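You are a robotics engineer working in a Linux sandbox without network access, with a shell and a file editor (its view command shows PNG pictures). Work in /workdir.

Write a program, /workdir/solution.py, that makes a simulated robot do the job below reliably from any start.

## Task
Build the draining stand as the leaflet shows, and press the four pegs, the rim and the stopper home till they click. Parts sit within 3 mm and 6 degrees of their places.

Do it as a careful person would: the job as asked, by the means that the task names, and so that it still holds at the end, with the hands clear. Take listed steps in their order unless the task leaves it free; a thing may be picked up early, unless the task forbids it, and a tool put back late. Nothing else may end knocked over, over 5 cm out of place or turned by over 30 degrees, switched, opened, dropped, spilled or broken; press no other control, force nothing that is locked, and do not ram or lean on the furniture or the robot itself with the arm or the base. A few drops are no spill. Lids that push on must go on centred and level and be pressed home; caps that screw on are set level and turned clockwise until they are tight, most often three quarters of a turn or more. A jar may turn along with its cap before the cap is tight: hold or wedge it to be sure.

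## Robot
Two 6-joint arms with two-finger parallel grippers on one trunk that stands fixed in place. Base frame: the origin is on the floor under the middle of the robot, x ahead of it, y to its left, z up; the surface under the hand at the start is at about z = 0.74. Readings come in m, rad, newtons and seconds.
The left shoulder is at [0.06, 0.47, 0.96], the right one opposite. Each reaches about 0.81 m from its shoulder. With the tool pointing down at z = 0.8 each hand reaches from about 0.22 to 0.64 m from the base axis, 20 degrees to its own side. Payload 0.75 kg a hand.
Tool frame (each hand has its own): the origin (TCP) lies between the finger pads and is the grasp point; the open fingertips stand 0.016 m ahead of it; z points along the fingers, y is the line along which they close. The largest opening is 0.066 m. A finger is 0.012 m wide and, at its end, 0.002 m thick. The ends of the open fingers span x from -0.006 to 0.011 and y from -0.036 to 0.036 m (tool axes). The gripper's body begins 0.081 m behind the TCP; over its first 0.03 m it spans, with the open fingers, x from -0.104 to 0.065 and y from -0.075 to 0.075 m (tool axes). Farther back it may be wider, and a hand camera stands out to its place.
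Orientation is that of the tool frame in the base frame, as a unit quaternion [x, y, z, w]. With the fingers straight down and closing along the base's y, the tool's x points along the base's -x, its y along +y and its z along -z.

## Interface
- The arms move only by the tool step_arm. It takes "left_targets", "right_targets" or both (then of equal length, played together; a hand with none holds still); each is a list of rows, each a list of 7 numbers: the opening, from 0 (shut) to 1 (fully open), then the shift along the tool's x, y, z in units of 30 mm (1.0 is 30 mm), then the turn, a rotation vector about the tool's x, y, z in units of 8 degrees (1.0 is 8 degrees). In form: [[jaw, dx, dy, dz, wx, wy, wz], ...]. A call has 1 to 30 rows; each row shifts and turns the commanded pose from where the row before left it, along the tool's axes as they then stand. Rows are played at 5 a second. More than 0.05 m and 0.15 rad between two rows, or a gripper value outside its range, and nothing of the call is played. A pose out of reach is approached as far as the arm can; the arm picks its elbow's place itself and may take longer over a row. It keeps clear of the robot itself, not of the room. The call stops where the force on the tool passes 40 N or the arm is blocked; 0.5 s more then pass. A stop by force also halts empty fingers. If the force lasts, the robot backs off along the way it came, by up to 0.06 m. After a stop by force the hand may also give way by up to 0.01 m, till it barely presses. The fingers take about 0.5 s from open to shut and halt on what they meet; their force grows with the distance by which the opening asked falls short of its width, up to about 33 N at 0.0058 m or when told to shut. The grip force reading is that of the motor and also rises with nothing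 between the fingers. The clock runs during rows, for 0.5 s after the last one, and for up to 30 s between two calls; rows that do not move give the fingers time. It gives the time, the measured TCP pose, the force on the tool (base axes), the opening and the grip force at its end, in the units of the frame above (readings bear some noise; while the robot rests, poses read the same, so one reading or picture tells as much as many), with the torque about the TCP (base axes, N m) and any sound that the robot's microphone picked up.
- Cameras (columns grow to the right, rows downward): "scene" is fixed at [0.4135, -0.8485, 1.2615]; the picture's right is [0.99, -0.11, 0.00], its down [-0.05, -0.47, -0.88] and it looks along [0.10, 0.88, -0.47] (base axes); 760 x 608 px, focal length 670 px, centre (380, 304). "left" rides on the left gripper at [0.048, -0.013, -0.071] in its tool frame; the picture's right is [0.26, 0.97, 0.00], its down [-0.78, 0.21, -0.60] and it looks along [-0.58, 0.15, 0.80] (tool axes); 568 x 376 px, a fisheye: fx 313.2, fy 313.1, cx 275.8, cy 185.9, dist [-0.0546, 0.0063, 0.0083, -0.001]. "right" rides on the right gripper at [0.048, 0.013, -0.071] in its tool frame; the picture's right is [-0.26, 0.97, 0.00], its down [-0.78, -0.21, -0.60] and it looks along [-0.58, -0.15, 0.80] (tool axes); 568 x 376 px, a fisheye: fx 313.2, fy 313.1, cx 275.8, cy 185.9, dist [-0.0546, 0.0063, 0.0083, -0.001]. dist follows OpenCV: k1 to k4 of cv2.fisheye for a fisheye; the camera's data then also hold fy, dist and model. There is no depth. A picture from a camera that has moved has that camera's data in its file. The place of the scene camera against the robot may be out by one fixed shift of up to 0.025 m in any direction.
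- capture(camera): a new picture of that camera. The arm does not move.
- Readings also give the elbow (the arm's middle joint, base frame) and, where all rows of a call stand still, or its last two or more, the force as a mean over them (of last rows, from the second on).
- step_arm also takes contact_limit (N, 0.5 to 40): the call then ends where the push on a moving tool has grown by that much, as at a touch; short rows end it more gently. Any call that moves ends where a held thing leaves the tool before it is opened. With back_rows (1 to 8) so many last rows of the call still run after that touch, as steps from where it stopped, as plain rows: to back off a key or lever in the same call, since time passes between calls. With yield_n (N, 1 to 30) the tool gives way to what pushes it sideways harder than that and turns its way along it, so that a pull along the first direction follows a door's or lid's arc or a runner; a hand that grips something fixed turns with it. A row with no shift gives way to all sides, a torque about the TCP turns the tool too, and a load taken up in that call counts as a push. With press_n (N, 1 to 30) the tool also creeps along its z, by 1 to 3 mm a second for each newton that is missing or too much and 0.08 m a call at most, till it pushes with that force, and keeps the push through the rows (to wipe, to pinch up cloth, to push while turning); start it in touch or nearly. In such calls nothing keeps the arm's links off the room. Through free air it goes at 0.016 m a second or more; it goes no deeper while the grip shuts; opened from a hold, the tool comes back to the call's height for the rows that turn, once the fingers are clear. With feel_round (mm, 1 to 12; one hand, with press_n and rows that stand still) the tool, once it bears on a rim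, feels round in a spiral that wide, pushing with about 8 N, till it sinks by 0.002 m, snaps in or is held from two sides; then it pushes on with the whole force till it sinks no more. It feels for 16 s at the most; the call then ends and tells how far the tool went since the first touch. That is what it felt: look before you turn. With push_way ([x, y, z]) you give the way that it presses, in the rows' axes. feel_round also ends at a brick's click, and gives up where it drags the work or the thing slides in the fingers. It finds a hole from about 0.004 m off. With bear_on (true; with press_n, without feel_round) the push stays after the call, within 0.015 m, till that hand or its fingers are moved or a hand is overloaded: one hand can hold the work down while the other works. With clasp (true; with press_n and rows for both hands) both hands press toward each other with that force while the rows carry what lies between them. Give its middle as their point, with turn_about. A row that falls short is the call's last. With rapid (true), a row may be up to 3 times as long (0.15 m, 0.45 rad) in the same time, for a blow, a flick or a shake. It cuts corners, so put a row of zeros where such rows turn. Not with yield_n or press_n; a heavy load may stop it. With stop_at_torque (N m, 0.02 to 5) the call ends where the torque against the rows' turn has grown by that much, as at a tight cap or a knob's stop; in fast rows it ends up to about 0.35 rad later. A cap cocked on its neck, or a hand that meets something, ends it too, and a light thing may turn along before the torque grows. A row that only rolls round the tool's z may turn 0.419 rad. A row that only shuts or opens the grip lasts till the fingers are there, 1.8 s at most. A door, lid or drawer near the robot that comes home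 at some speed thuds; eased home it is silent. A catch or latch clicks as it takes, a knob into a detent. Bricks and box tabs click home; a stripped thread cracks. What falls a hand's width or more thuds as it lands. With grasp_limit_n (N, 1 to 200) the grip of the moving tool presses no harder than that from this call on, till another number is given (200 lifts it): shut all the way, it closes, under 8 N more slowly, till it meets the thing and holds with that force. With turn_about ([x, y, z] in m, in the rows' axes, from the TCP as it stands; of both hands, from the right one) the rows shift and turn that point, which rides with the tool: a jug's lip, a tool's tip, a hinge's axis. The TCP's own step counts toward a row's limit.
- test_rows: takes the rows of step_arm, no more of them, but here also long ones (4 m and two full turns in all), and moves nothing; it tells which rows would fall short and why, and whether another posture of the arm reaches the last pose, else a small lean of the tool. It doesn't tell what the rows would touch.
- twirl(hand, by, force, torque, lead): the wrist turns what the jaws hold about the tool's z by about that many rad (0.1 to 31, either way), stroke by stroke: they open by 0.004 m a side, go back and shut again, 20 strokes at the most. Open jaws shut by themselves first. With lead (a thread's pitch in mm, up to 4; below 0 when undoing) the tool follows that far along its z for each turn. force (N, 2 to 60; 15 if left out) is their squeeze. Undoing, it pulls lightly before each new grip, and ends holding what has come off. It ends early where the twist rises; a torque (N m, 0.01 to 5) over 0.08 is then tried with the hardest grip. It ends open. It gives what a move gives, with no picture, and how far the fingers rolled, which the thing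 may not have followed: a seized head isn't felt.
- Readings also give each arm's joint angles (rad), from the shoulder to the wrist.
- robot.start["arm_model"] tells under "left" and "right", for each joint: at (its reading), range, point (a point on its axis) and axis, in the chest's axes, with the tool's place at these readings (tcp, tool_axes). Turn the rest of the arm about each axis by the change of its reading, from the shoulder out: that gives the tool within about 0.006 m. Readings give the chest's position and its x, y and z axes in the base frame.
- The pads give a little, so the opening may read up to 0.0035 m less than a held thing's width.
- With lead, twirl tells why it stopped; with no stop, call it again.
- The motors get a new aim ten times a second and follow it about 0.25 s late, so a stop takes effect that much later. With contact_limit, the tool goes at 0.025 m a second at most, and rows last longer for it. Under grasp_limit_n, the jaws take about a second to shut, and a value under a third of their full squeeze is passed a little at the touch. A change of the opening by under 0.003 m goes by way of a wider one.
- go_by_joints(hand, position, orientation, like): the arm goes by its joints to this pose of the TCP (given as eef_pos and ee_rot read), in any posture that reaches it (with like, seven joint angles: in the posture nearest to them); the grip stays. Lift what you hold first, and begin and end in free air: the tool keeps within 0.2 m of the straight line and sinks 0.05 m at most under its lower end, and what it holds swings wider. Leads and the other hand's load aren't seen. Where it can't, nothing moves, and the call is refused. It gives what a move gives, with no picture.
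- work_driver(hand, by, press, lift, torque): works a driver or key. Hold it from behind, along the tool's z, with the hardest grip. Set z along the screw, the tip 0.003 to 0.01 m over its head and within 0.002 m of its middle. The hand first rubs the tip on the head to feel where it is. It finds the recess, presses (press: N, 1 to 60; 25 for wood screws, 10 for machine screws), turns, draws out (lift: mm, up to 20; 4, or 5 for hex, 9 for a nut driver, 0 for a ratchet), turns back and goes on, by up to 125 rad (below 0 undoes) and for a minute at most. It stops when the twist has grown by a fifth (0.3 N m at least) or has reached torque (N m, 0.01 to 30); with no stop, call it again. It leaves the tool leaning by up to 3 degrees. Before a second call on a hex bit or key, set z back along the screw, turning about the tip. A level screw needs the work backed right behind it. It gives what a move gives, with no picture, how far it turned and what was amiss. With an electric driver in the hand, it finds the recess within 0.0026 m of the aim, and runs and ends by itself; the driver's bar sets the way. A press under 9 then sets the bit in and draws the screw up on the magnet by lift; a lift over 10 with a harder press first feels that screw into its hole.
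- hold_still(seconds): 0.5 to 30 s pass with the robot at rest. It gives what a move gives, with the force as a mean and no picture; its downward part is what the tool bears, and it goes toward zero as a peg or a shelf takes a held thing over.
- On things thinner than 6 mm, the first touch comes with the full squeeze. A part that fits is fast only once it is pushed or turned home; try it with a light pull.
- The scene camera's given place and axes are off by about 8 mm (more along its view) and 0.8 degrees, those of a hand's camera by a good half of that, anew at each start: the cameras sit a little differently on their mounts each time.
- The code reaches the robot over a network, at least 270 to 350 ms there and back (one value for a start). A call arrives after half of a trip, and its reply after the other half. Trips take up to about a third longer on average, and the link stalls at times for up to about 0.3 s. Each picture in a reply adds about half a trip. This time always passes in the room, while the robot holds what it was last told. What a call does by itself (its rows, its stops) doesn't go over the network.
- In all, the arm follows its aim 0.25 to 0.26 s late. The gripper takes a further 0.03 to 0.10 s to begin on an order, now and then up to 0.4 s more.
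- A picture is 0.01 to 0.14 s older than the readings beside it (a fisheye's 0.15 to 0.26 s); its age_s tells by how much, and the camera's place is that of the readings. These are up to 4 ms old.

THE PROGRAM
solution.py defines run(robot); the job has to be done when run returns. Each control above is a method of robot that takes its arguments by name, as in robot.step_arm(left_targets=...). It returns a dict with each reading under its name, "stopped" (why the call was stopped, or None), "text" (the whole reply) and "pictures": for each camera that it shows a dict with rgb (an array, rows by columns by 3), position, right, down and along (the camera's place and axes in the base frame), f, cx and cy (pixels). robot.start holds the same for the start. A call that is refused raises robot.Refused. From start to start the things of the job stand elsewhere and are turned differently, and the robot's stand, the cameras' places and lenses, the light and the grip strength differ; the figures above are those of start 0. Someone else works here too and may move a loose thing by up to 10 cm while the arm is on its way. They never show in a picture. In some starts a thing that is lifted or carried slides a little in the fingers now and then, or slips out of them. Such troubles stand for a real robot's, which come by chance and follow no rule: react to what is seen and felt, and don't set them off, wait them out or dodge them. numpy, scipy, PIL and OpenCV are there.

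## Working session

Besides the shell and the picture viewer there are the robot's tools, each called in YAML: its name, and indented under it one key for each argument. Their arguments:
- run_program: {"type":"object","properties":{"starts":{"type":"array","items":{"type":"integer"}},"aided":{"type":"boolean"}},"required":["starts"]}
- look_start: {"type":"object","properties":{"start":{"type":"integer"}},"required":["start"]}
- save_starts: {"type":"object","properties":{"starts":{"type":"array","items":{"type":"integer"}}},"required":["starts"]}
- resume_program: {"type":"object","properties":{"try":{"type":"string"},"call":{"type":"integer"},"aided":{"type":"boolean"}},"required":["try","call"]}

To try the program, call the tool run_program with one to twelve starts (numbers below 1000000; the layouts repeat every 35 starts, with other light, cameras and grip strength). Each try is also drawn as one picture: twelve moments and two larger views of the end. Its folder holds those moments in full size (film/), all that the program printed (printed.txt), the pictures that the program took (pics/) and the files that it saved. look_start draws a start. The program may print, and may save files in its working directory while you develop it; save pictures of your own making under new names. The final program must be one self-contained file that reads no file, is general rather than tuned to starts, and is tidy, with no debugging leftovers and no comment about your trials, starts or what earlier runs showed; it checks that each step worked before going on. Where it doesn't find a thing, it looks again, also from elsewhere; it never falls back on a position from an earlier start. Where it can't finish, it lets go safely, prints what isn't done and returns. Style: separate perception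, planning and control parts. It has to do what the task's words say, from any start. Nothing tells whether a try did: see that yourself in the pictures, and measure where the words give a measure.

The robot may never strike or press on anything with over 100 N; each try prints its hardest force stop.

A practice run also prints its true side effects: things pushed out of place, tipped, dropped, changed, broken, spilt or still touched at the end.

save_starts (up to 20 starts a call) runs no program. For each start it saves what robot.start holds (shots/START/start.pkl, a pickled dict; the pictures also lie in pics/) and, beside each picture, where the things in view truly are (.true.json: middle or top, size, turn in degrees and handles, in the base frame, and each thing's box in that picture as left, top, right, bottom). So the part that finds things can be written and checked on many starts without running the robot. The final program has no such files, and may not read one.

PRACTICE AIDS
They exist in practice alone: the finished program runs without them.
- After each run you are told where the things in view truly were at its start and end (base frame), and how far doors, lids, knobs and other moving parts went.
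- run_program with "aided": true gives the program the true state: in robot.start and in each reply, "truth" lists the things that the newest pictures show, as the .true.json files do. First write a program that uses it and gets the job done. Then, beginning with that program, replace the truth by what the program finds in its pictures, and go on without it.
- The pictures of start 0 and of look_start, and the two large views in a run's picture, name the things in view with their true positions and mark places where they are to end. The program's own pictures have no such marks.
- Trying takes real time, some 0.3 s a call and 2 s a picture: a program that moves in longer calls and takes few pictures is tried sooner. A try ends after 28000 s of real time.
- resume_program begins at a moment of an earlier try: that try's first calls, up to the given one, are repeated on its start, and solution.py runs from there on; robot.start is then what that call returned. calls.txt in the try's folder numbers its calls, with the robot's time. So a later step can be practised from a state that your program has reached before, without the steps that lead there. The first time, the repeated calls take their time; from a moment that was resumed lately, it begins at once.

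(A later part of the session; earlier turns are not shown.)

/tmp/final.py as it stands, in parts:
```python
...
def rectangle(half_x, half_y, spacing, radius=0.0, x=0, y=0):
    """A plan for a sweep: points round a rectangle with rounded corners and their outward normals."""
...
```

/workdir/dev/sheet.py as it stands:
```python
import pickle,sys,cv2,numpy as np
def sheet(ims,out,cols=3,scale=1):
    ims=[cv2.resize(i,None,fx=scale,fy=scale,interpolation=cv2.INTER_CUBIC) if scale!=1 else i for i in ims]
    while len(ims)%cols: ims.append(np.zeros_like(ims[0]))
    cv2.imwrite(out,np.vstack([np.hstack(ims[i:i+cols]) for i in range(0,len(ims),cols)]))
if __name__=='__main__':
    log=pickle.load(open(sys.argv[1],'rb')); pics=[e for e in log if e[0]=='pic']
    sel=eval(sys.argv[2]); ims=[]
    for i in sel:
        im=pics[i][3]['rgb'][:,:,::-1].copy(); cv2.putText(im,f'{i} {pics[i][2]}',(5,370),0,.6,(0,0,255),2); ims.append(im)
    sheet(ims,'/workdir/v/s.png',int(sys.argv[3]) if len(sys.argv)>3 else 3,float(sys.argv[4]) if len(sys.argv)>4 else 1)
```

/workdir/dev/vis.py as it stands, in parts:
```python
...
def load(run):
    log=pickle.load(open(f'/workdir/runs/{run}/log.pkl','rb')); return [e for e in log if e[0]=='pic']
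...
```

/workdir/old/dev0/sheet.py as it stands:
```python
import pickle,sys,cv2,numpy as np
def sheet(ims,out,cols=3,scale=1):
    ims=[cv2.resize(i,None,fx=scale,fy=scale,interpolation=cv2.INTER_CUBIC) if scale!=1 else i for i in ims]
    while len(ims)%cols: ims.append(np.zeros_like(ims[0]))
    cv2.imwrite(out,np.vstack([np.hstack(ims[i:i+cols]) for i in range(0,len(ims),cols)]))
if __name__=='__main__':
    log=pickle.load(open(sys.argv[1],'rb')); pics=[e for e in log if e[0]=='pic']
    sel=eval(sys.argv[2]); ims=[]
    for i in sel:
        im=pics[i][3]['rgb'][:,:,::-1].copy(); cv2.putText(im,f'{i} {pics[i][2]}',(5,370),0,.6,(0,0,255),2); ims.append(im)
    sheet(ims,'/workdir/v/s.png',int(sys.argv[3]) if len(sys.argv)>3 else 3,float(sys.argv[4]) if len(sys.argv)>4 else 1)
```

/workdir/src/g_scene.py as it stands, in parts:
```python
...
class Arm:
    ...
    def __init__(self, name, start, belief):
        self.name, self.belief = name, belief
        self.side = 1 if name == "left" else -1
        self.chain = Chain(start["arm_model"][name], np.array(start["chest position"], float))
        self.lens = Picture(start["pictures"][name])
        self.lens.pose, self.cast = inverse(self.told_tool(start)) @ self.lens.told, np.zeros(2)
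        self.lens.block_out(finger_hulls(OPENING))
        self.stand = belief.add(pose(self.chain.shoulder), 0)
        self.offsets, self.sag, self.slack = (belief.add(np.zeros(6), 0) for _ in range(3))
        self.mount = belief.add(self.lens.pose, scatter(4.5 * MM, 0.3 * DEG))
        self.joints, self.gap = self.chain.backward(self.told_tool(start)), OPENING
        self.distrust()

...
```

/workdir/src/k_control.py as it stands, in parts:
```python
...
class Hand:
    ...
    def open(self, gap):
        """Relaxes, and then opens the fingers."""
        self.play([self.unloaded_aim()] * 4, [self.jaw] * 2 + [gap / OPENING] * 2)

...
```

View /workdir/v/s.png

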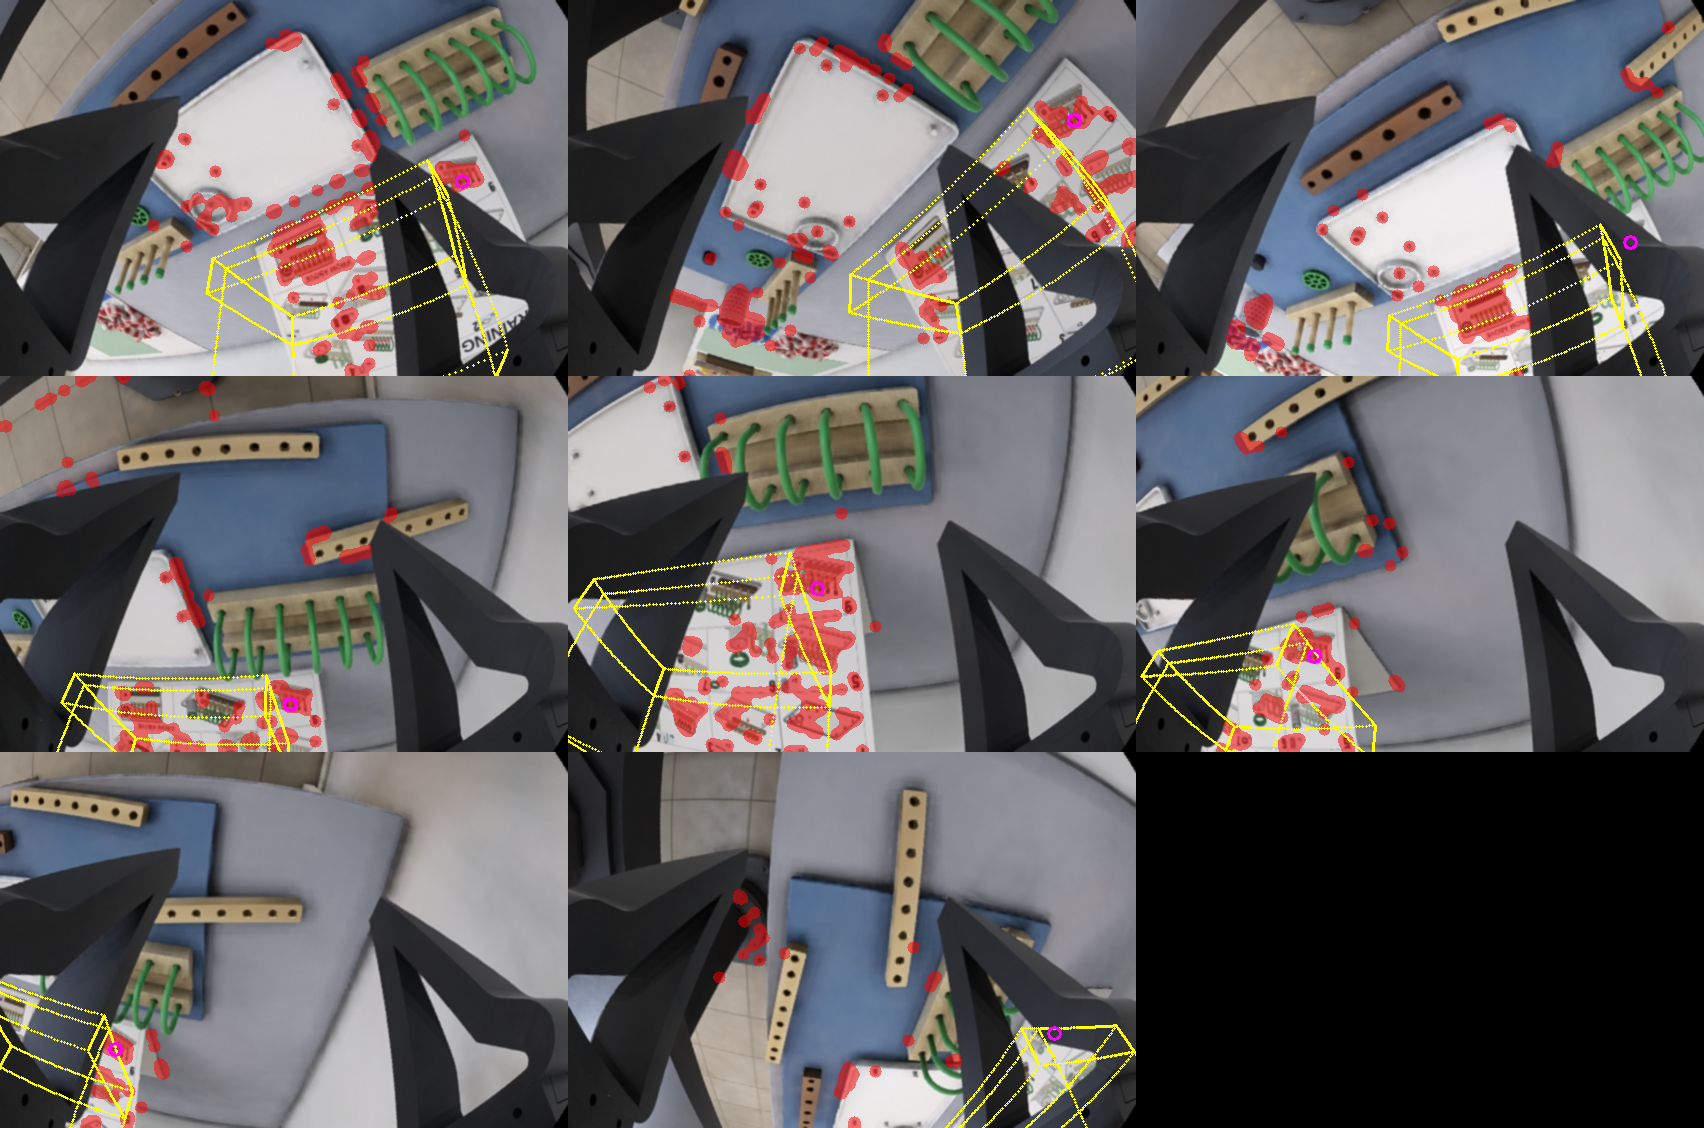

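```bash
cd /workdir; ls shots | wc -l; ls shots | tr '\n' ' '; ls shots/2 shots/2/pics 2>/dev/null; python - <<'E'
import json,glob
f=sorted(glob.glob('/workdir/shots/2/pics/*scene*.true.json'))
d=json.load(open(f[0]))
print(type(d))
for t in (d if isinstance(d,list) else d.get('things',d)): print(str(t)[:200])
E
```

```text
35
0 1 10 11 12 13 14 15 16 17 18 19 2 20 21 22 23 24 25 26 27 28 29 3 30 31 32 33 34 4 5 6 7 8 9 shots/2:
pics
start.pkl

shots/2/pics:
000_left.json
000_left.png
000_left.true.json
000_right.json
000_right.png
000_right.true.json
000_scene.json
000_scene.png
000_scene.true.json
<class 'dict'>
{'name': 'draining base', 'centre': [0.525, 0.015, 0.763], 'size': [0.29, 0.2, 0.022], 'yaw': -90.0, 'tilt': 0, 'foot_top_z': [0.752, 0.774], 'box': [188, 258, 432, 388]}
{'name': 'plate rail', 'centre': [0.322, 0.24, 0.761], 'size': [0.204, 0.022, 0.018], 'yaw': 82.0, 'tilt': 0, 'foot_top_z': [0.752, 0.77], 'box': [87, 281, 120, 340]}
{'name': 'plate rail', 'centre': [0.437, 0.42, 0.76], 'size': [0.204, 0.022, 0.018], 'yaw': 96.0, 'tilt': 6, 'foot_top_z': [0.74, 0.781], 'box': [81, 226, 154, 260]}
{'name': 'peg bar', 'centre': [0.37, 0.015, 0.762], 'size': [0.204, 0.028, 0.02], 'yaw': -90.0, 'tilt': 0, 'foot_top_z': [0.752, 0.772], 'box': [153, 313, 258, 400]}
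{'name': 'plate hoop', 'centre': [0.55, 0.385, 0.802], 'size': [0.008, 0.08, 0.092], 'yaw': -90.0, 'tilt': 0, 'foot_top_z': [0.756, 0.848], 'box': [162, 182, 207, 229]}
{'name': 'plate hoop', 'centre': [0.55, 0.349, 0.802], 'size': [0.008, 0.08, 0.092], 'yaw': -90.0, 'tilt': 0, 'foot_top_z': [0.756, 0.848], 'box': [173, 187, 218, 236]}
{'name': 'plate hoop', 'centre': [0.55, 0.313, 0.802], 'size': [0.008, 0.08, 0.092], 'yaw': -90.0, 'tilt': 0, 'foot_top_z': [0.756, 0.848], 'box': [184, 193, 230, 242]}
{'name': 'plate hoop', 'centre': [0.55, 0.277, 0.802], 'size': [0.008, 0.08, 0.092], 'yaw': -90.0, 'tilt': 0, 'foot_top_z': [0.756, 0.848], 'box': [195, 199, 241, 249]}
{'name': 'plate hoop', 'centre': [0.55, 0.241, 0.802], 'size': [0.008, 0.08, 0.092], 'yaw': -90.0, 'tilt': 0, 'foot_top_z': [0.756, 0.848], 'box': [207, 205, 254, 256]}
{'name': 'plate hoop', 'centre': [0.55, 0.205, 0.802], 'size': [0.008, 0.08, 0.092], 'yaw': -90.0, 'tilt': 0, 'foot_top_z': [0.756, 0.848], 'box': [219, 211, 266, 264]}
{'name': 'drain grid', 'centre': [0.52, -0.226, 0.756], 'size': [0.049, 0.049, 0.008], 'yaw': 6.0, 'tilt': 0, 'foot_top_z': [0.752, 0.76], 'box': [407, 382, 451, 412]}
{'name': 'cutlery sleeve', 'centre': [0.523, -0.423, 0.782], 'size': [0.057, 0.057, 0.085], 'yaw': 57.0, 'tilt': 0, 'foot_top_z': [0.74, 0.825], 'box': [544, 407, 617, 518]}
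{'name': 'glass peg', 'centre': [0.585, -0.197, 0.806], 'size': [0.014, 0.014, 0.1], 'yaw': -90.0, 'tilt': 0, 'foot_top_z': [0.756, 0.856], 'box': [447, 290, 461, 357]}
{'name': 'glass peg', 'centre': [0.585, -0.242, 0.806], 'size': [0.014, 0.014, 0.1], 'yaw': -90.0, 'tilt': 0, 'foot_top_z': [0.756, 0.856], 'box': [475, 304, 491, 373]}
{'name': 'glass peg', 'centre': [0.585, -0.287, 0.806], 'size': [0.014, 0.014, 0.1], 'yaw': -90.0, 'tilt': 0, 'foot_top_z': [0.756, 0.856], 'box': [505, 318, 523, 389]}
{'name': 'glass peg', 'centre': [0.585, -0.332, 0.806], 'size': [0.014, 0.014, 0.1], 'yaw': -90.0, 'tilt': 0, 'foot_top_z': [0.756, 0.856], 'box': [537, 334, 558, 407]}
```

```bash
cd /workdir/dev; cat > t_easel.py <<'E'
import json,cv2,numpy as np
from sheet import sheet
ims=[]
for s in range(35):
    d=f'/workdir/shots/{s}/pics/000_scene'
    c=json.load(open(d+'.json')); T=json.load(open(d+'.true.json')); T=T if isinstance(T,list) else T['things']
    im=cv2.imread(d+'.png')
    pegs=np.array([t['centre'] for t in T if 'glass peg' in t['name']]); hoops=np.array([t['centre'] for t in T if 'hoop' in t['name']])
    base=[t for t in T if 'base' in t['name']][0]
    yaw=np.radians(([t['yaw'] for t in T if 'hoop' in t['name']][0]+90+90)%180-90)
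    R=np.array([[np.cos(yaw),-np.sin(yaw)],[np.sin(yaw),np.cos(yaw)]])
    mat=np.array(base['centre'][:2])-R@[0.0457,0]
    xs,ys=np.meshgrid(np.arange(0.10,0.56,0.002),np.arange(0.45,-0.45,-0.002),indexing='ij')
    xs,ys=xs[::-1],ys
    P=np.dstack([xs,ys])@R.T+mat; P=np.dstack([P,np.full(xs.shape,0.742)])-c['position']
    z=P@c['along']; u=c['cx']+c['f']*(P@c['right'])/z; v=c['cy']+c['f']*(P@c['down'])/z
    o=cv2.remap(im,u.astype(np.float32),v.astype(np.float32),cv2.INTER_LINEAR)
    def px(x,y): return (int((0.45-y)/0.002),int((0.56-x)/0.002))
    cv2.rectangle(o,px(.215,.215),px(.515,-.215),(0,255,255),1)
    cv2.rectangle(o,px(.215,.315),px(.515,-.315),(255,0,255),1)
    cv2.putText(o,f'{s} {mat[0]:.2f} {mat[1]:.2f}',(5,20),0,.6,(0,0,255),2)
    ims.append(o)
sheet(ims,'/workdir/v/s.png',4,1)
E
python t_easel.py
```

```text
(no output)
```

View /workdir/v/s.png

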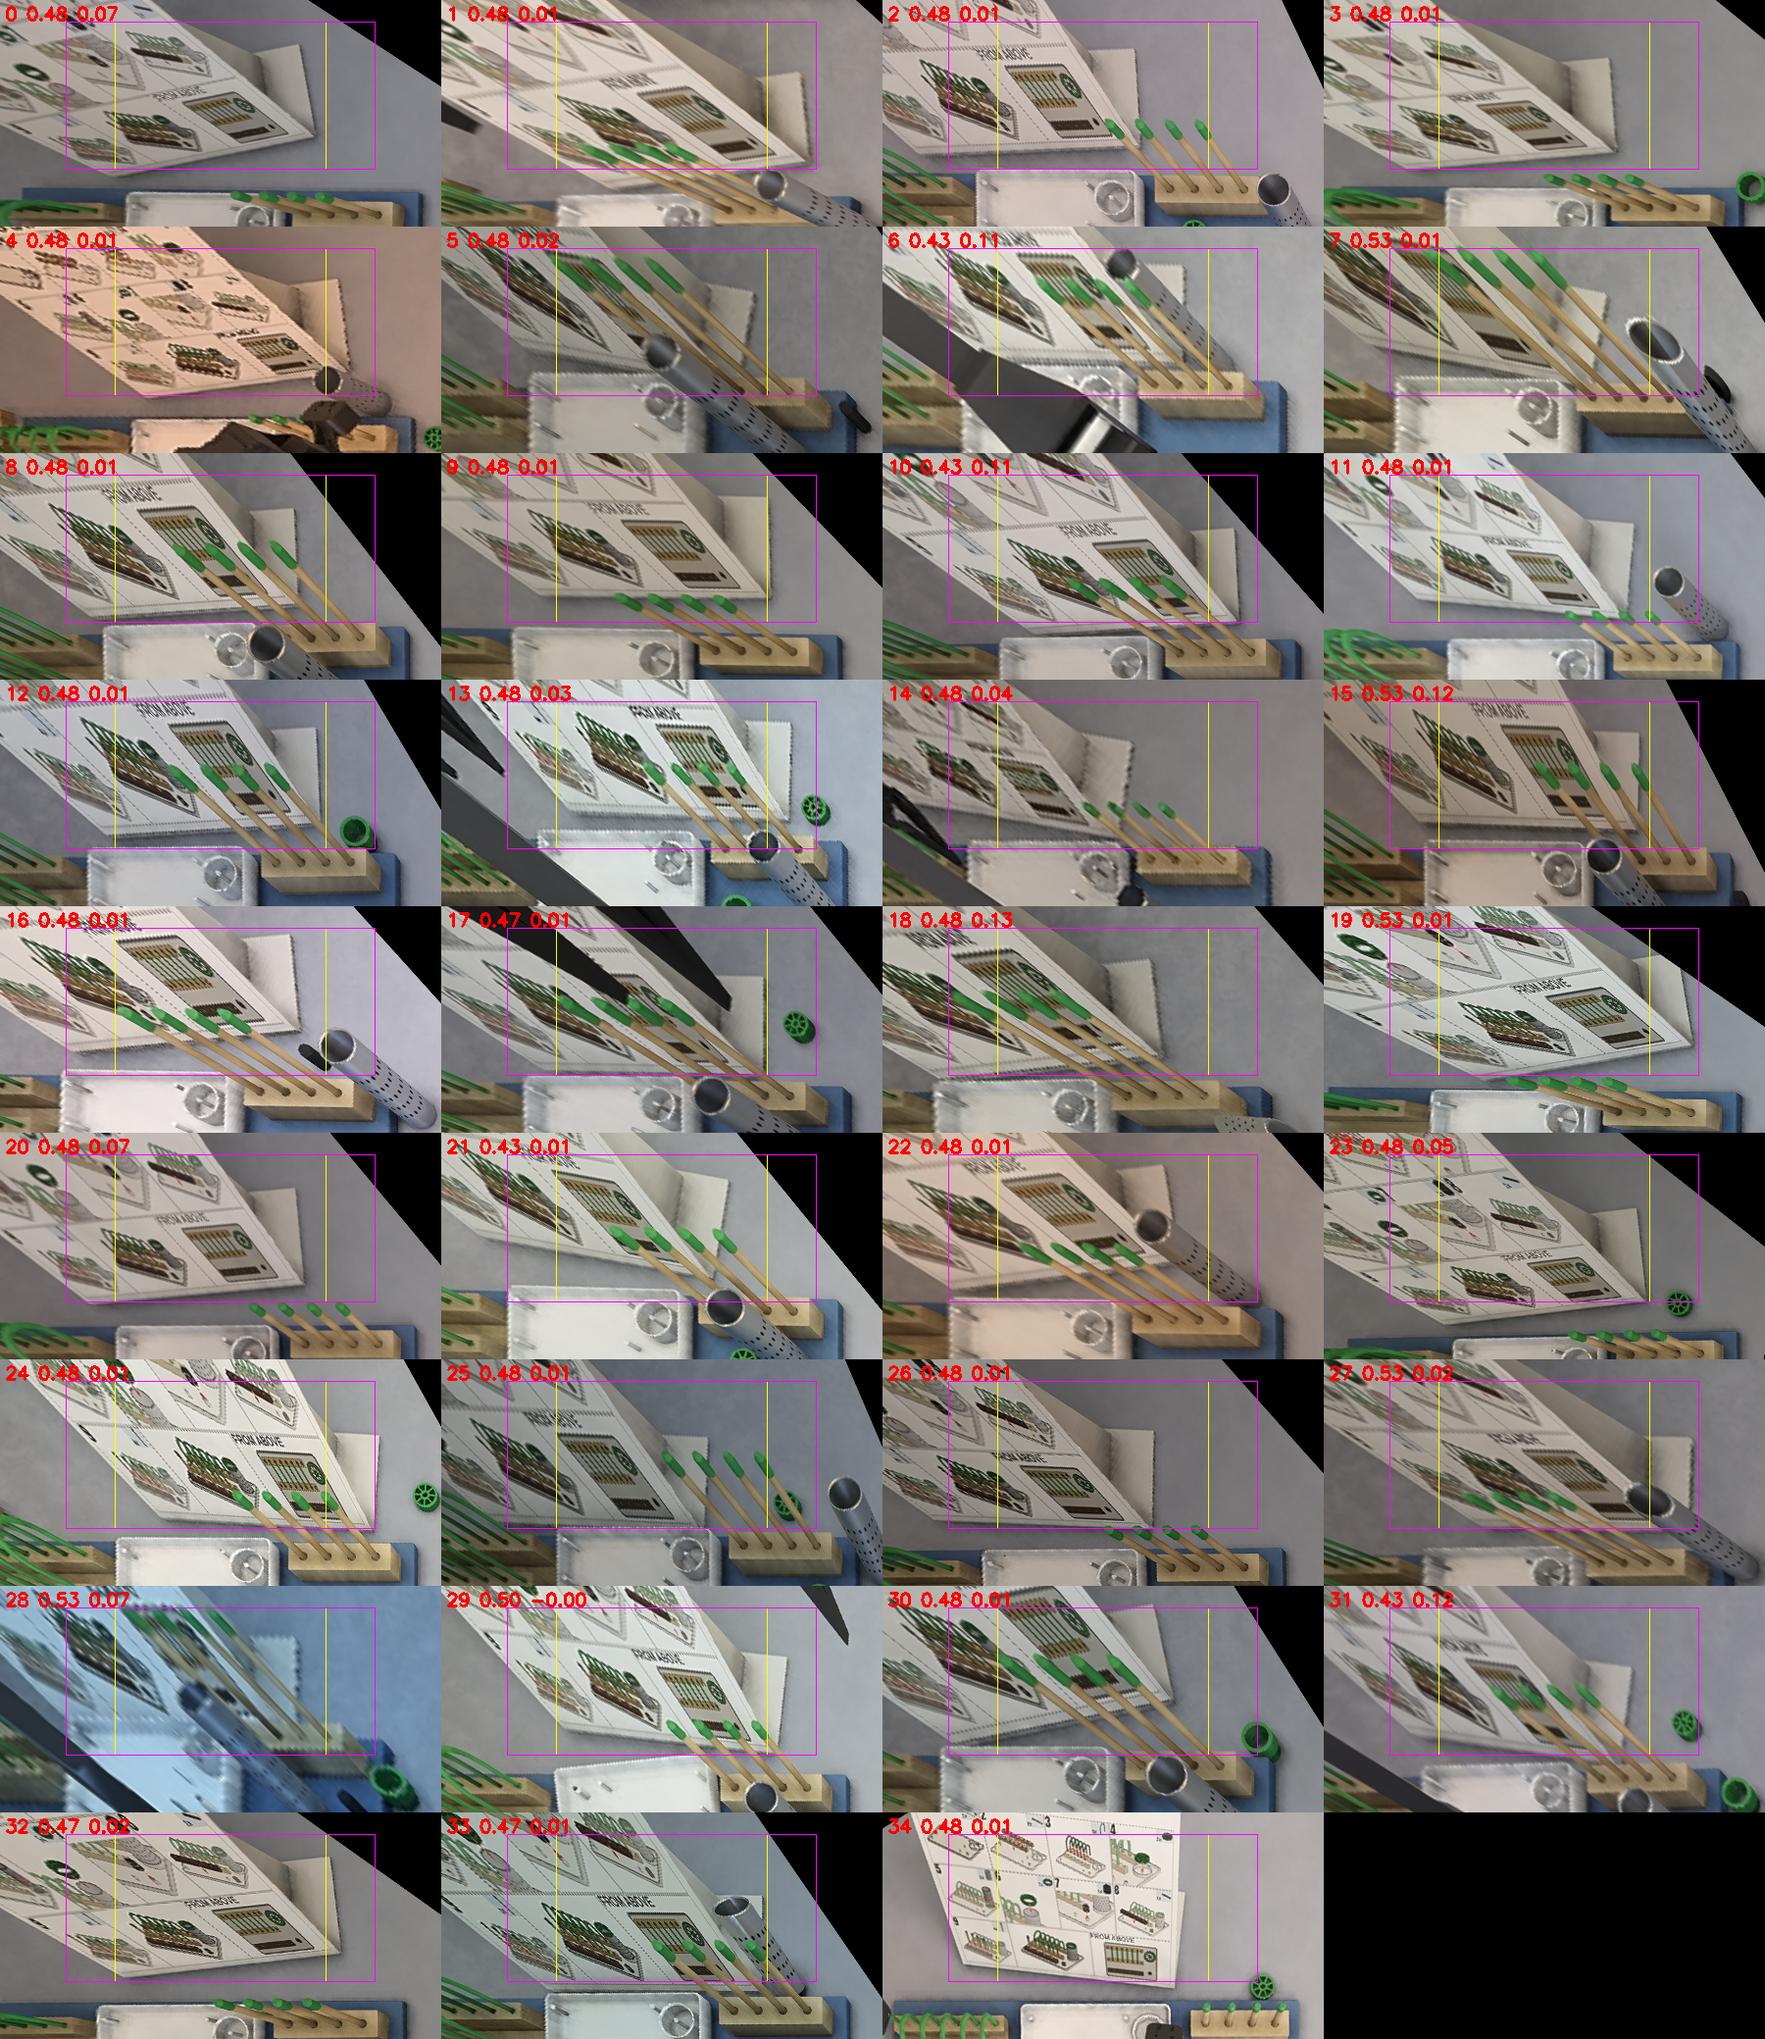

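```bash
cd /workdir; cat src/d_camera.py src/e_fitting.py
```

```text
from c_parts import *  # DEV
# ======================================================================================
# Perception, part 1: pictures, colours and edges.
# ======================================================================================


class Picture:
    """One picture of a hand's fisheye camera, with its colour maps and the place of the camera."""

    def __init__(self, data, cast=(0, 0)):
        self.data = data
        self.rgb = np.asarray(data["rgb"])
        self.focal = np.array([data["f"], data.get("fy", data["f"])])
        self.centre = np.array([data["cx"], data["cy"]]) - 0.5
        self.dist = np.array(data["dist"])
        axes = np.array([data["right"], data["down"], data["along"]]).T
        self.told = pose(data["position"], Rotation.from_matrix(axes).as_matrix())
        self.pose = self.told
        self.height, self.width = self.rgb.shape[:2]
        self.smooth = cv2.GaussianBlur(self.rgb.astype(np.float32), (0, 0), 0.7)
        self.blocked = np.zeros((self.height, self.width), np.uint8)
        self.colours = self.classify(cast)

    def tints(self):
        """By how much each pixel is more red and more blue than it is green."""
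        logs = np.log(cv2.GaussianBlur(self.smooth, (0, 0), 0.8) + 6)
        return logs[..., ::2] - logs[..., 1:2]

    def classify(self, cast):
        """How well each pixel fits each colour, from 0 to 1, given the camera's colour cast."""
        red, blue = np.moveaxis(self.tints() - np.float32(cast), -1, 0)
        warm = red - blue
        bright = np.maximum(np.maximum(self.smooth[..., 0], self.smooth[..., 1]), self.smooth[..., 2])
        return {
            GREEN: ramp(-np.maximum(red, blue), 0.14, 0.32),
            WOOD: ramp(warm, 0.13, 0.29) * ramp(red, -0.10, 0.0) * ramp(red, 0.40, 0.26),
            BROWN: ramp(red, 0.17, 0.28) * ramp(red, 0.7, 0.55),
            WHITE: ramp(np.abs(warm), 0.38, 0.24) * ramp(np.abs(red + blue), 0.45, 0.3) * ramp(bright, 70, 120),
            BLACK: ramp(bright, 72, 44) * ramp(np.abs(warm), 0.42, 0.24) * ramp(red + blue, -0.5, -0.3),
            BLUE: ramp(-warm, 0.16, 0.30) * ramp(-warm, 0.78, 0.64),
            STEEL: ramp(warm, 0.42, 0.28) * ramp(red + blue, -0.45, -0.3),
        }

    @cached_property
    def spots(self):
        """The middles of small dark spots that lie in groups on a grey or bluish ground."""
        shade = np.log(self.smooth[..., 2] + 12)
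        lines = (np.ones((1, 11)), np.ones((11, 1)), np.eye(9), np.eye(9)[::-1])
        dips = [cv2.morphologyEx(shade, cv2.MORPH_CLOSE, line.astype(np.uint8)) - shade for line in lines]
        least, most = (cv2.GaussianBlur(pick(dips, axis=0), (0, 0), 0.8) for pick in (np.min, np.max))
        ground = cv2.blur(self.colours[STEEL], (11, 11))
        peaks = (least > 0.06) & (least > 0.35 * most) & (least >= cv2.dilate(least, np.ones((5, 5))))
        rows, columns = np.nonzero(peaks & (ground > 0.9) & (self.blocked == 0))
        spots = np.c_[columns, rows].astype(float)
        if len(spots) < 6:
            return spots[:0]
        groups = spots[np.argsort(np.linalg.norm(spots[:, None] - spots, axis=2), axis=1)[:, :6]]
        long, wide = np.linalg.svd(groups - groups.mean(axis=1, keepdims=True), compute_uv=False).T
        return spots[(wide > 0.3 * long) & (long < 70)]

    def pixels(self, points):
        """Where points, given in the camera's frame, show."""
        off = np.maximum(np.hypot(points[:, 0], points[:, 1]), 1e-12)
        angle = np.arctan2(off, points[:, 2])
        return points[:, :2] * (self.bend(angle) / off)[:, None] * self.focal + self.centre

    def bend(self, angle):
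        square = np.minimum(angle, 1.4) ** 2
        k = self.dist
        return angle * (1 + square * (k[0] + square * (k[1] + square * (k[2] + square * k[3]))))

    def project(self, points):
        return self.pixels(carry(inverse(self.pose), np.atleast_2d(points)))

    def sights(self, pixels):
        """The lines of sight of pixels, in the base frame."""
        flat = (np.atleast_2d(pixels) - self.centre) / self.focal
        off = np.maximum(np.linalg.norm(flat, axis=1), 1e-9)
        table = np.linspace(0, 1.4, 400)
        angle = np.interp(off, self.bend(table), table)
        return np.c_[flat * (np.sin(angle) / off)[:, None], np.cos(angle)] @ self.pose[:3, :3].T

    def on_level(self, pixels, z):
        """Where the lines of sight of pixels meet the level plane at height z."""
        ways = self.sights(pixels)
        return self.pose[:3, 3] + ways * ((z - self.pose[2, 3]) / np.minimum(ways[:, 2], -1e-3))[:, None]

    def block_out(self, hulls):
        """Marks the pixels behind convex pieces, given by their corners, and those outside the lens's circle."""
        mask = np.zeros_like(self.blocked)
        between = np.linspace(0, 1, 8, endpoint=False)[None, :, None]
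        for hull in hulls:
            points = carry(inverse(self.pose), hull)
            if points[:, 2].max() > 0.005:
                points[:, 2] = np.maximum(points[:, 2], 0.002)
                order = cv2.convexHull((points[:, :2] / points[:, 2:]).astype(np.float32), returnPoints=False)[:, 0]
                ways = unit(points[order])
                line = (ways[:, None] * (1 - between) + np.roll(ways, -1, axis=0)[:, None] * between).reshape(-1, 3)
                cv2.fillPoly(mask, [np.rint(self.pixels(line)).astype(np.int32)], 1)
        rows, columns = np.ogrid[:self.height, :self.width]
        mask[np.hypot(columns - self.centre[0], rows - self.centre[1]) > 1.0 * self.focal[0]] = 1
        self.blocked = cv2.dilate(mask, cv2.getStructuringElement(cv2.MORPH_ELLIPSE, (11, 11)))

    def open_at(self, pixels, border=4):
        """Which pixels lie in the picture and not behind the robot."""
        column, row = np.rint(np.clip(pixels, -1, 1e4)).astype(int).T
        inside = (column >= border) & (column < self.width - border) & (row >= border) & (row < self.height - border)
        inside[inside] = self.blocked[row[inside], column[inside]] == 0
        return inside

    def find_edges(self, pixels, normals, edges, reach):
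        """Along each normal, the offset (px) of the best edge of the right kind, and its strength."""
        stride = 0.5 if reach <= 6 else 1.0
        side, half = int(2.5 / stride), int(1 / stride)
        offsets = np.arange(-int(reach / stride) - side - 1, int(reach / stride) + side + 2) * stride
        places = pixels[:, None] + offsets[None, :, None] * normals[:, None]
        along = normals[:, None, ::-1] * (1, -1) * np.where(edges.kind == SPOT, 0.3, 1.0)[:, None, None]
        rgb = sum(sample(self.smooth, places + k * along) for k in (-1, 0, 1)) / 3
        own = np.zeros(places.shape[:2], np.float32)
        for colour in np.unique(edges.colour):
            own[edges.colour == colour] = sample(self.colours[colour], places[edges.colour == colour])

        def at(values, shift):
            return values[:, side + shift:len(offsets) - side + shift]

        fall = at(rgb, -half) - at(rgb, half)
        level = 25 + 0.5 * (at(rgb, -half) + at(rgb, half)).max(axis=2)
        by_colour = ((edges.kind == OUTLINE) & (edges.colour != WHITE) & (edges.colour != BLACK))[:, None]
        dark = ((edges.kind == OUTLINE) & (edges.colour == BLACK))[:, None]
        steep = np.where(by_colour | (edges.kind == SEAM)[:, None], np.linalg.norm(fall, axis=2),
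                         np.maximum(fall.mean(axis=2) * np.where(dark, -1.7, 1.7), 0))
        parting = np.maximum(ramp(at(own, -side) - at(own, side), 0.1, 0.6), 0.4 * ramp(steep / level, 0.2, 0.4))
        gate = at(own, -side) * np.where(by_colour, parting, 1)
        peak = (steep[:, 1:-1] >= steep[:, :-2]) & (steep[:, 1:-1] > steep[:, 2:])
        contrast = (steep / level)[:, 1:-1]
        strength = peak * gate[:, 1:-1] * ramp(contrast, 0.04, 0.18)
        centres = offsets[side + 1:-side - 1]
        best = np.argmax(strength * (0.4 + np.minimum(contrast, 0.8)) / (1 + (centres / reach) ** 2), axis=1)
        rows = np.arange(len(pixels))
        a, b, c = (steep[rows, best + k] for k in range(3))
        found = centres[best] + stride * 0.5 * (a - c) / np.minimum(a - 2 * b + c, -1e-6) * peak[rows, best]
        return found, strength[rows, best] * self.open_at(pixels + found[:, None] * normals, 2)


def sample(image, pixels):
    """The values of an image at a table of pixels."""
    return cv2.remap(image, pixels.astype(np.float32), None, cv2.INTER_LINEAR, borderMode=cv2.BORDER_REPLICATE)
from d_camera import *  # DEV
# ======================================================================================
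# Perception, part 2: laying a shape over a picture until its edges fit.
# ======================================================================================

EDGE_NOISE = 0.7            # px, of one edge sample
OUTLINE_BIAS = 0.25         # px by which blur may swell or shrink a whole outline


def shown_edges(picture, shape, place, others):
    """The edges of a thing that a picture should show, and their share of all that face the camera.

    An outline does not count where something of its own colour lies behind it.
    """
    eye = picture.pose[:3, 3]
    edges = shape.edges(carry(inverse(place), eye))
    points = carry(place, edges.point)
    keep, sights = picture.open_at(picture.project(points)), unit(points - eye)
    for other, other_place in others:
        if keep.any():
            back, alike = inverse(other_place), (edges.kind[keep] == OUTLINE) & np.isin(edges.colour[keep], list(other.colours))
            ends = points[keep] + np.where(alike, 0.5, -3 * MM)[:, None] * sights[keep]
            keep[keep] = ~other.hides(carry(back, eye), carry(back, ends), -1 * MM if other is MAT.shape else 0.9 * MM)
    return edges[keep], edges.weight[keep].sum() / max(edges.weight.sum(), 1e-9)


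class Overlay:
    """Edges as they show in a picture, and how they move there with a step of their thing."""

    def __init__(self, picture, edges, place):
        self.edges = edges
        points = carry(place, edges.point)
        self.pixels = picture.project(points)
        shift = np.stack([(picture.project(points + 1e-5 * axis) - self.pixels) / 1e-5 for axis in np.eye(3)], axis=2)
        self.motion = np.concatenate([shift, np.cross((points - place[:3, 3])[:, None], shift)], axis=2)
        normals = unit(np.einsum("nij,nj->ni", shift, edges.tangent @ place[:3, :3].T))[:, ::-1] * (1, -1)
        inward = np.einsum("nij,nj->ni", shift, edges.inward @ place[:3, :3].T)
        self.normals = np.where((np.sum(normals * inward, axis=1) > 0)[:, None], -normals, normals)
        self.slope = np.einsum("ni,nij->nj", self.normals, self.motion)

    def doubt(self, covariance):
        """By how many pixels the edges may be off."""
        return float(np.sqrt(np.mean(np.sum(self.slope @ covariance * self.slope, axis=1))))


@dataclass
class Fit:
    """Where a thing fits a picture best, what that tells about its pose, and how well it fits."""
    pose: np.ndarray
    information: np.ndarray
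    pull: np.ndarray            # the gradient that the edges still have against the prior
    share: float                # the share of the thing's edges that show
    shown: float                # the number of edge samples that show
    found: float                # the number of those that were found in their places
    surprise: float             # the distance from the prior, in standard deviations
    creases: float              # above zero where its holes and creases are borne out, below where they are missing
    overlay: Overlay  # DEV
    hits: np.ndarray  # DEV

    @property
    def agreement(self):
        return self.found / self.shown


def merit(fit):
    return fit.found * fit.agreement if fit else 0.0


class Blobs:
    """A picture's colour maps, blurred to several scales, for finding a thing from far off."""

    def __init__(self, picture, maps=None):
        self.picture, self.maps, self.blurred = picture, dict(maps or {}), {}

    def map(self, colour, scale):
        picture = self.picture
        if colour not in self.maps:
            self.maps[colour] = spot_map(picture, picture.spots) if colour == STEEL else picture.colours[colour]
        if (colour, scale) not in self.blurred:
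            known = (picture.blocked == 0).astype(np.float32)
            size = (2 * int(scale * 1.2) + 1,) * 2
            total, count = (cv2.blur(cv2.blur(m, size), size) for m in (self.maps[colour] * known, known))
            self.blurred[colour, scale] = total / np.maximum(count, 0.05)
        return self.blurred[colour, scale]

    def scores(self, overlay, steps, scale):
        """How well the outlines fit the colours after each of many steps."""
        edges = overlay.edges
        pixels = overlay.pixels + (steps @ overlay.motion.reshape(-1, 6).T).reshape(len(steps), -1, 2)
        usable = self.picture.open_at(pixels.reshape(-1, 2)).reshape(pixels.shape[:2])
        response = np.zeros(pixels.shape[:2])
        for colour in np.unique(edges.colour):
            mine = edges.colour == colour
            image, across = self.map(colour, scale), overlay.normals[mine] * (scale + 1.5)
            if colour == STEEL:
                response[:, mine] = sample(image, pixels[:, mine])
            else:
                response[:, mine] = sample(image, pixels[:, mine] - across) - sample(image, pixels[:, mine] + across)
        return np.mean(response * usable, axis=1)


def spot_map(picture, spots):
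    image = np.zeros((picture.height, picture.width), np.float32)
    for spot in spots.astype(int):
        cv2.circle(image, tuple(map(int, spot)), 3, 1.0, -1)
    return image


def coarse_overlay(picture, shape, place, others):
    edges, _ = shown_edges(picture, shape, place, others)
    edges = edges[(edges.kind == OUTLINE) | (edges.kind == SPOT)]
    return Overlay(picture, edges[::len(edges) // 130 + 1], place) if len(edges) >= 8 else None


def search(blobs, shape, place, covariance, others):
    """The pose within the prior at which a thing's outline fits the colours best, by annealed sampling."""
    random = np.random.default_rng(0)
    stiffness, spread, best = np.linalg.inv(covariance), covariance, place
    for _ in range(7):
        overlay = coarse_overlay(blobs.picture, shape, best, others)
        if overlay is None:
            break
        doubt = overlay.doubt(spread)
        scale = 8 if doubt > 14 else 4 if doubt > 6 else 2 if doubt > 2.5 else 1
        steps = random.standard_normal((500, 6)) @ np.linalg.cholesky(spread).T
        steps[0] = 0
        offsets = steps + difference(best, place)
        scores = blobs.scores(overlay, steps, scale)
        scores -= 0.006 * max(scores.max(), 0.05) * np.sum(offsets @ stiffness * offsets, axis=1)
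        elite = steps[np.argsort(-scores)[:30]]
        best = nudged(best, elite[:5].mean(axis=0))
        spread = 0.8 * np.cov(elite.T) + 0.1 * spread
        if doubt < 1.5:
            break
    return best


def refine(picture, shape, start, place, covariance, others, reaches):
    """Pulls a thing from a starting pose onto the nearest edges; place and covariance are its prior."""
    stiffness = np.zeros((7, 7))
    stiffness[:6, :6], stiffness[6, 6] = np.linalg.inv(covariance), OUTLINE_BIAS ** -2
    best = start
    for k, reach in enumerate(reaches):
        if k == 0 or k == len(reaches) - 1 or reaches[k - 1] > 4:
            edges, share = shown_edges(picture, shape, best, others)
            if len(edges) < 8:
                return None
        overlay = Overlay(picture, edges, best)
        offset, strength = picture.find_edges(overlay.pixels, overlay.normals, edges, reach)
        slope = np.c_[overlay.slope, edges.kind == OUTLINE]
        step, prior = np.zeros(7), np.r_[difference(best, place), 0]
        for width in np.maximum(np.array([1, 0.6, 0.4, 0.3]) * reach, 0.9):
            weight = strength * edges.weight / (1 + ((offset - slope @ step) / width) ** 2) ** 2 / max(EDGE_NOISE, reach / 4) ** 2
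            information = slope.T @ (slope * weight[:, None])
            step = np.linalg.solve(information + stiffness, slope.T @ (weight * offset) - stiffness @ prior)
        best = nudged(best, step[:6])
    hits = edges.weight * ramp(strength, 0.1, 0.5) * (np.abs(offset - slope @ step) < 1.1)
    information = information[:6, :6] - np.outer(information[6, :6], information[6, :6]) / (information[6, 6] + stiffness[6, 6])
    moved = difference(best, place)
    pull = stiffness[:6, :6] @ moved
    creases = np.sum((hits - 0.4 * edges.weight)[edges.kind == CREASE])
    return Fit(best, information, pull, share, edges.weight.sum(), hits.sum(), float(np.sqrt(moved @ pull)), creases, overlay, hits)  # DEV
    return Fit(best, information, pull, share, edges.weight.sum(), hits.sum(), float(np.sqrt(moved @ pull)), creases)


def align(picture, shape, place, covariance, others=(), blobs=None):
    """The best fit of a thing in a picture, given its prior; None if too little of it shows."""
    edges, _ = shown_edges(picture, shape, place, others)
    if len(edges) < 8:
        return None
    doubt = Overlay(picture, edges, place).doubt(covariance)
    if doubt < 1.0:
        return refine(picture, shape, place, place, covariance, others, (3, 2))
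    fits = [refine(picture, shape, place, place, covariance, others, (8, 5, 3, 2) if doubt > 2 else (5, 3, 2))]
    if doubt > 3 and (doubt > 6 or fits[0] is None or fits[0].agreement < 0.7):
        start = search(blobs or Blobs(picture), shape, place, covariance, others)
        fits.append(refine(picture, shape, start, place, covariance, others, (3, 3, 2, 2) if shape is SLEEVE.shape else (7, 4, 3, 2)))
    return max(fits, key=merit)
```

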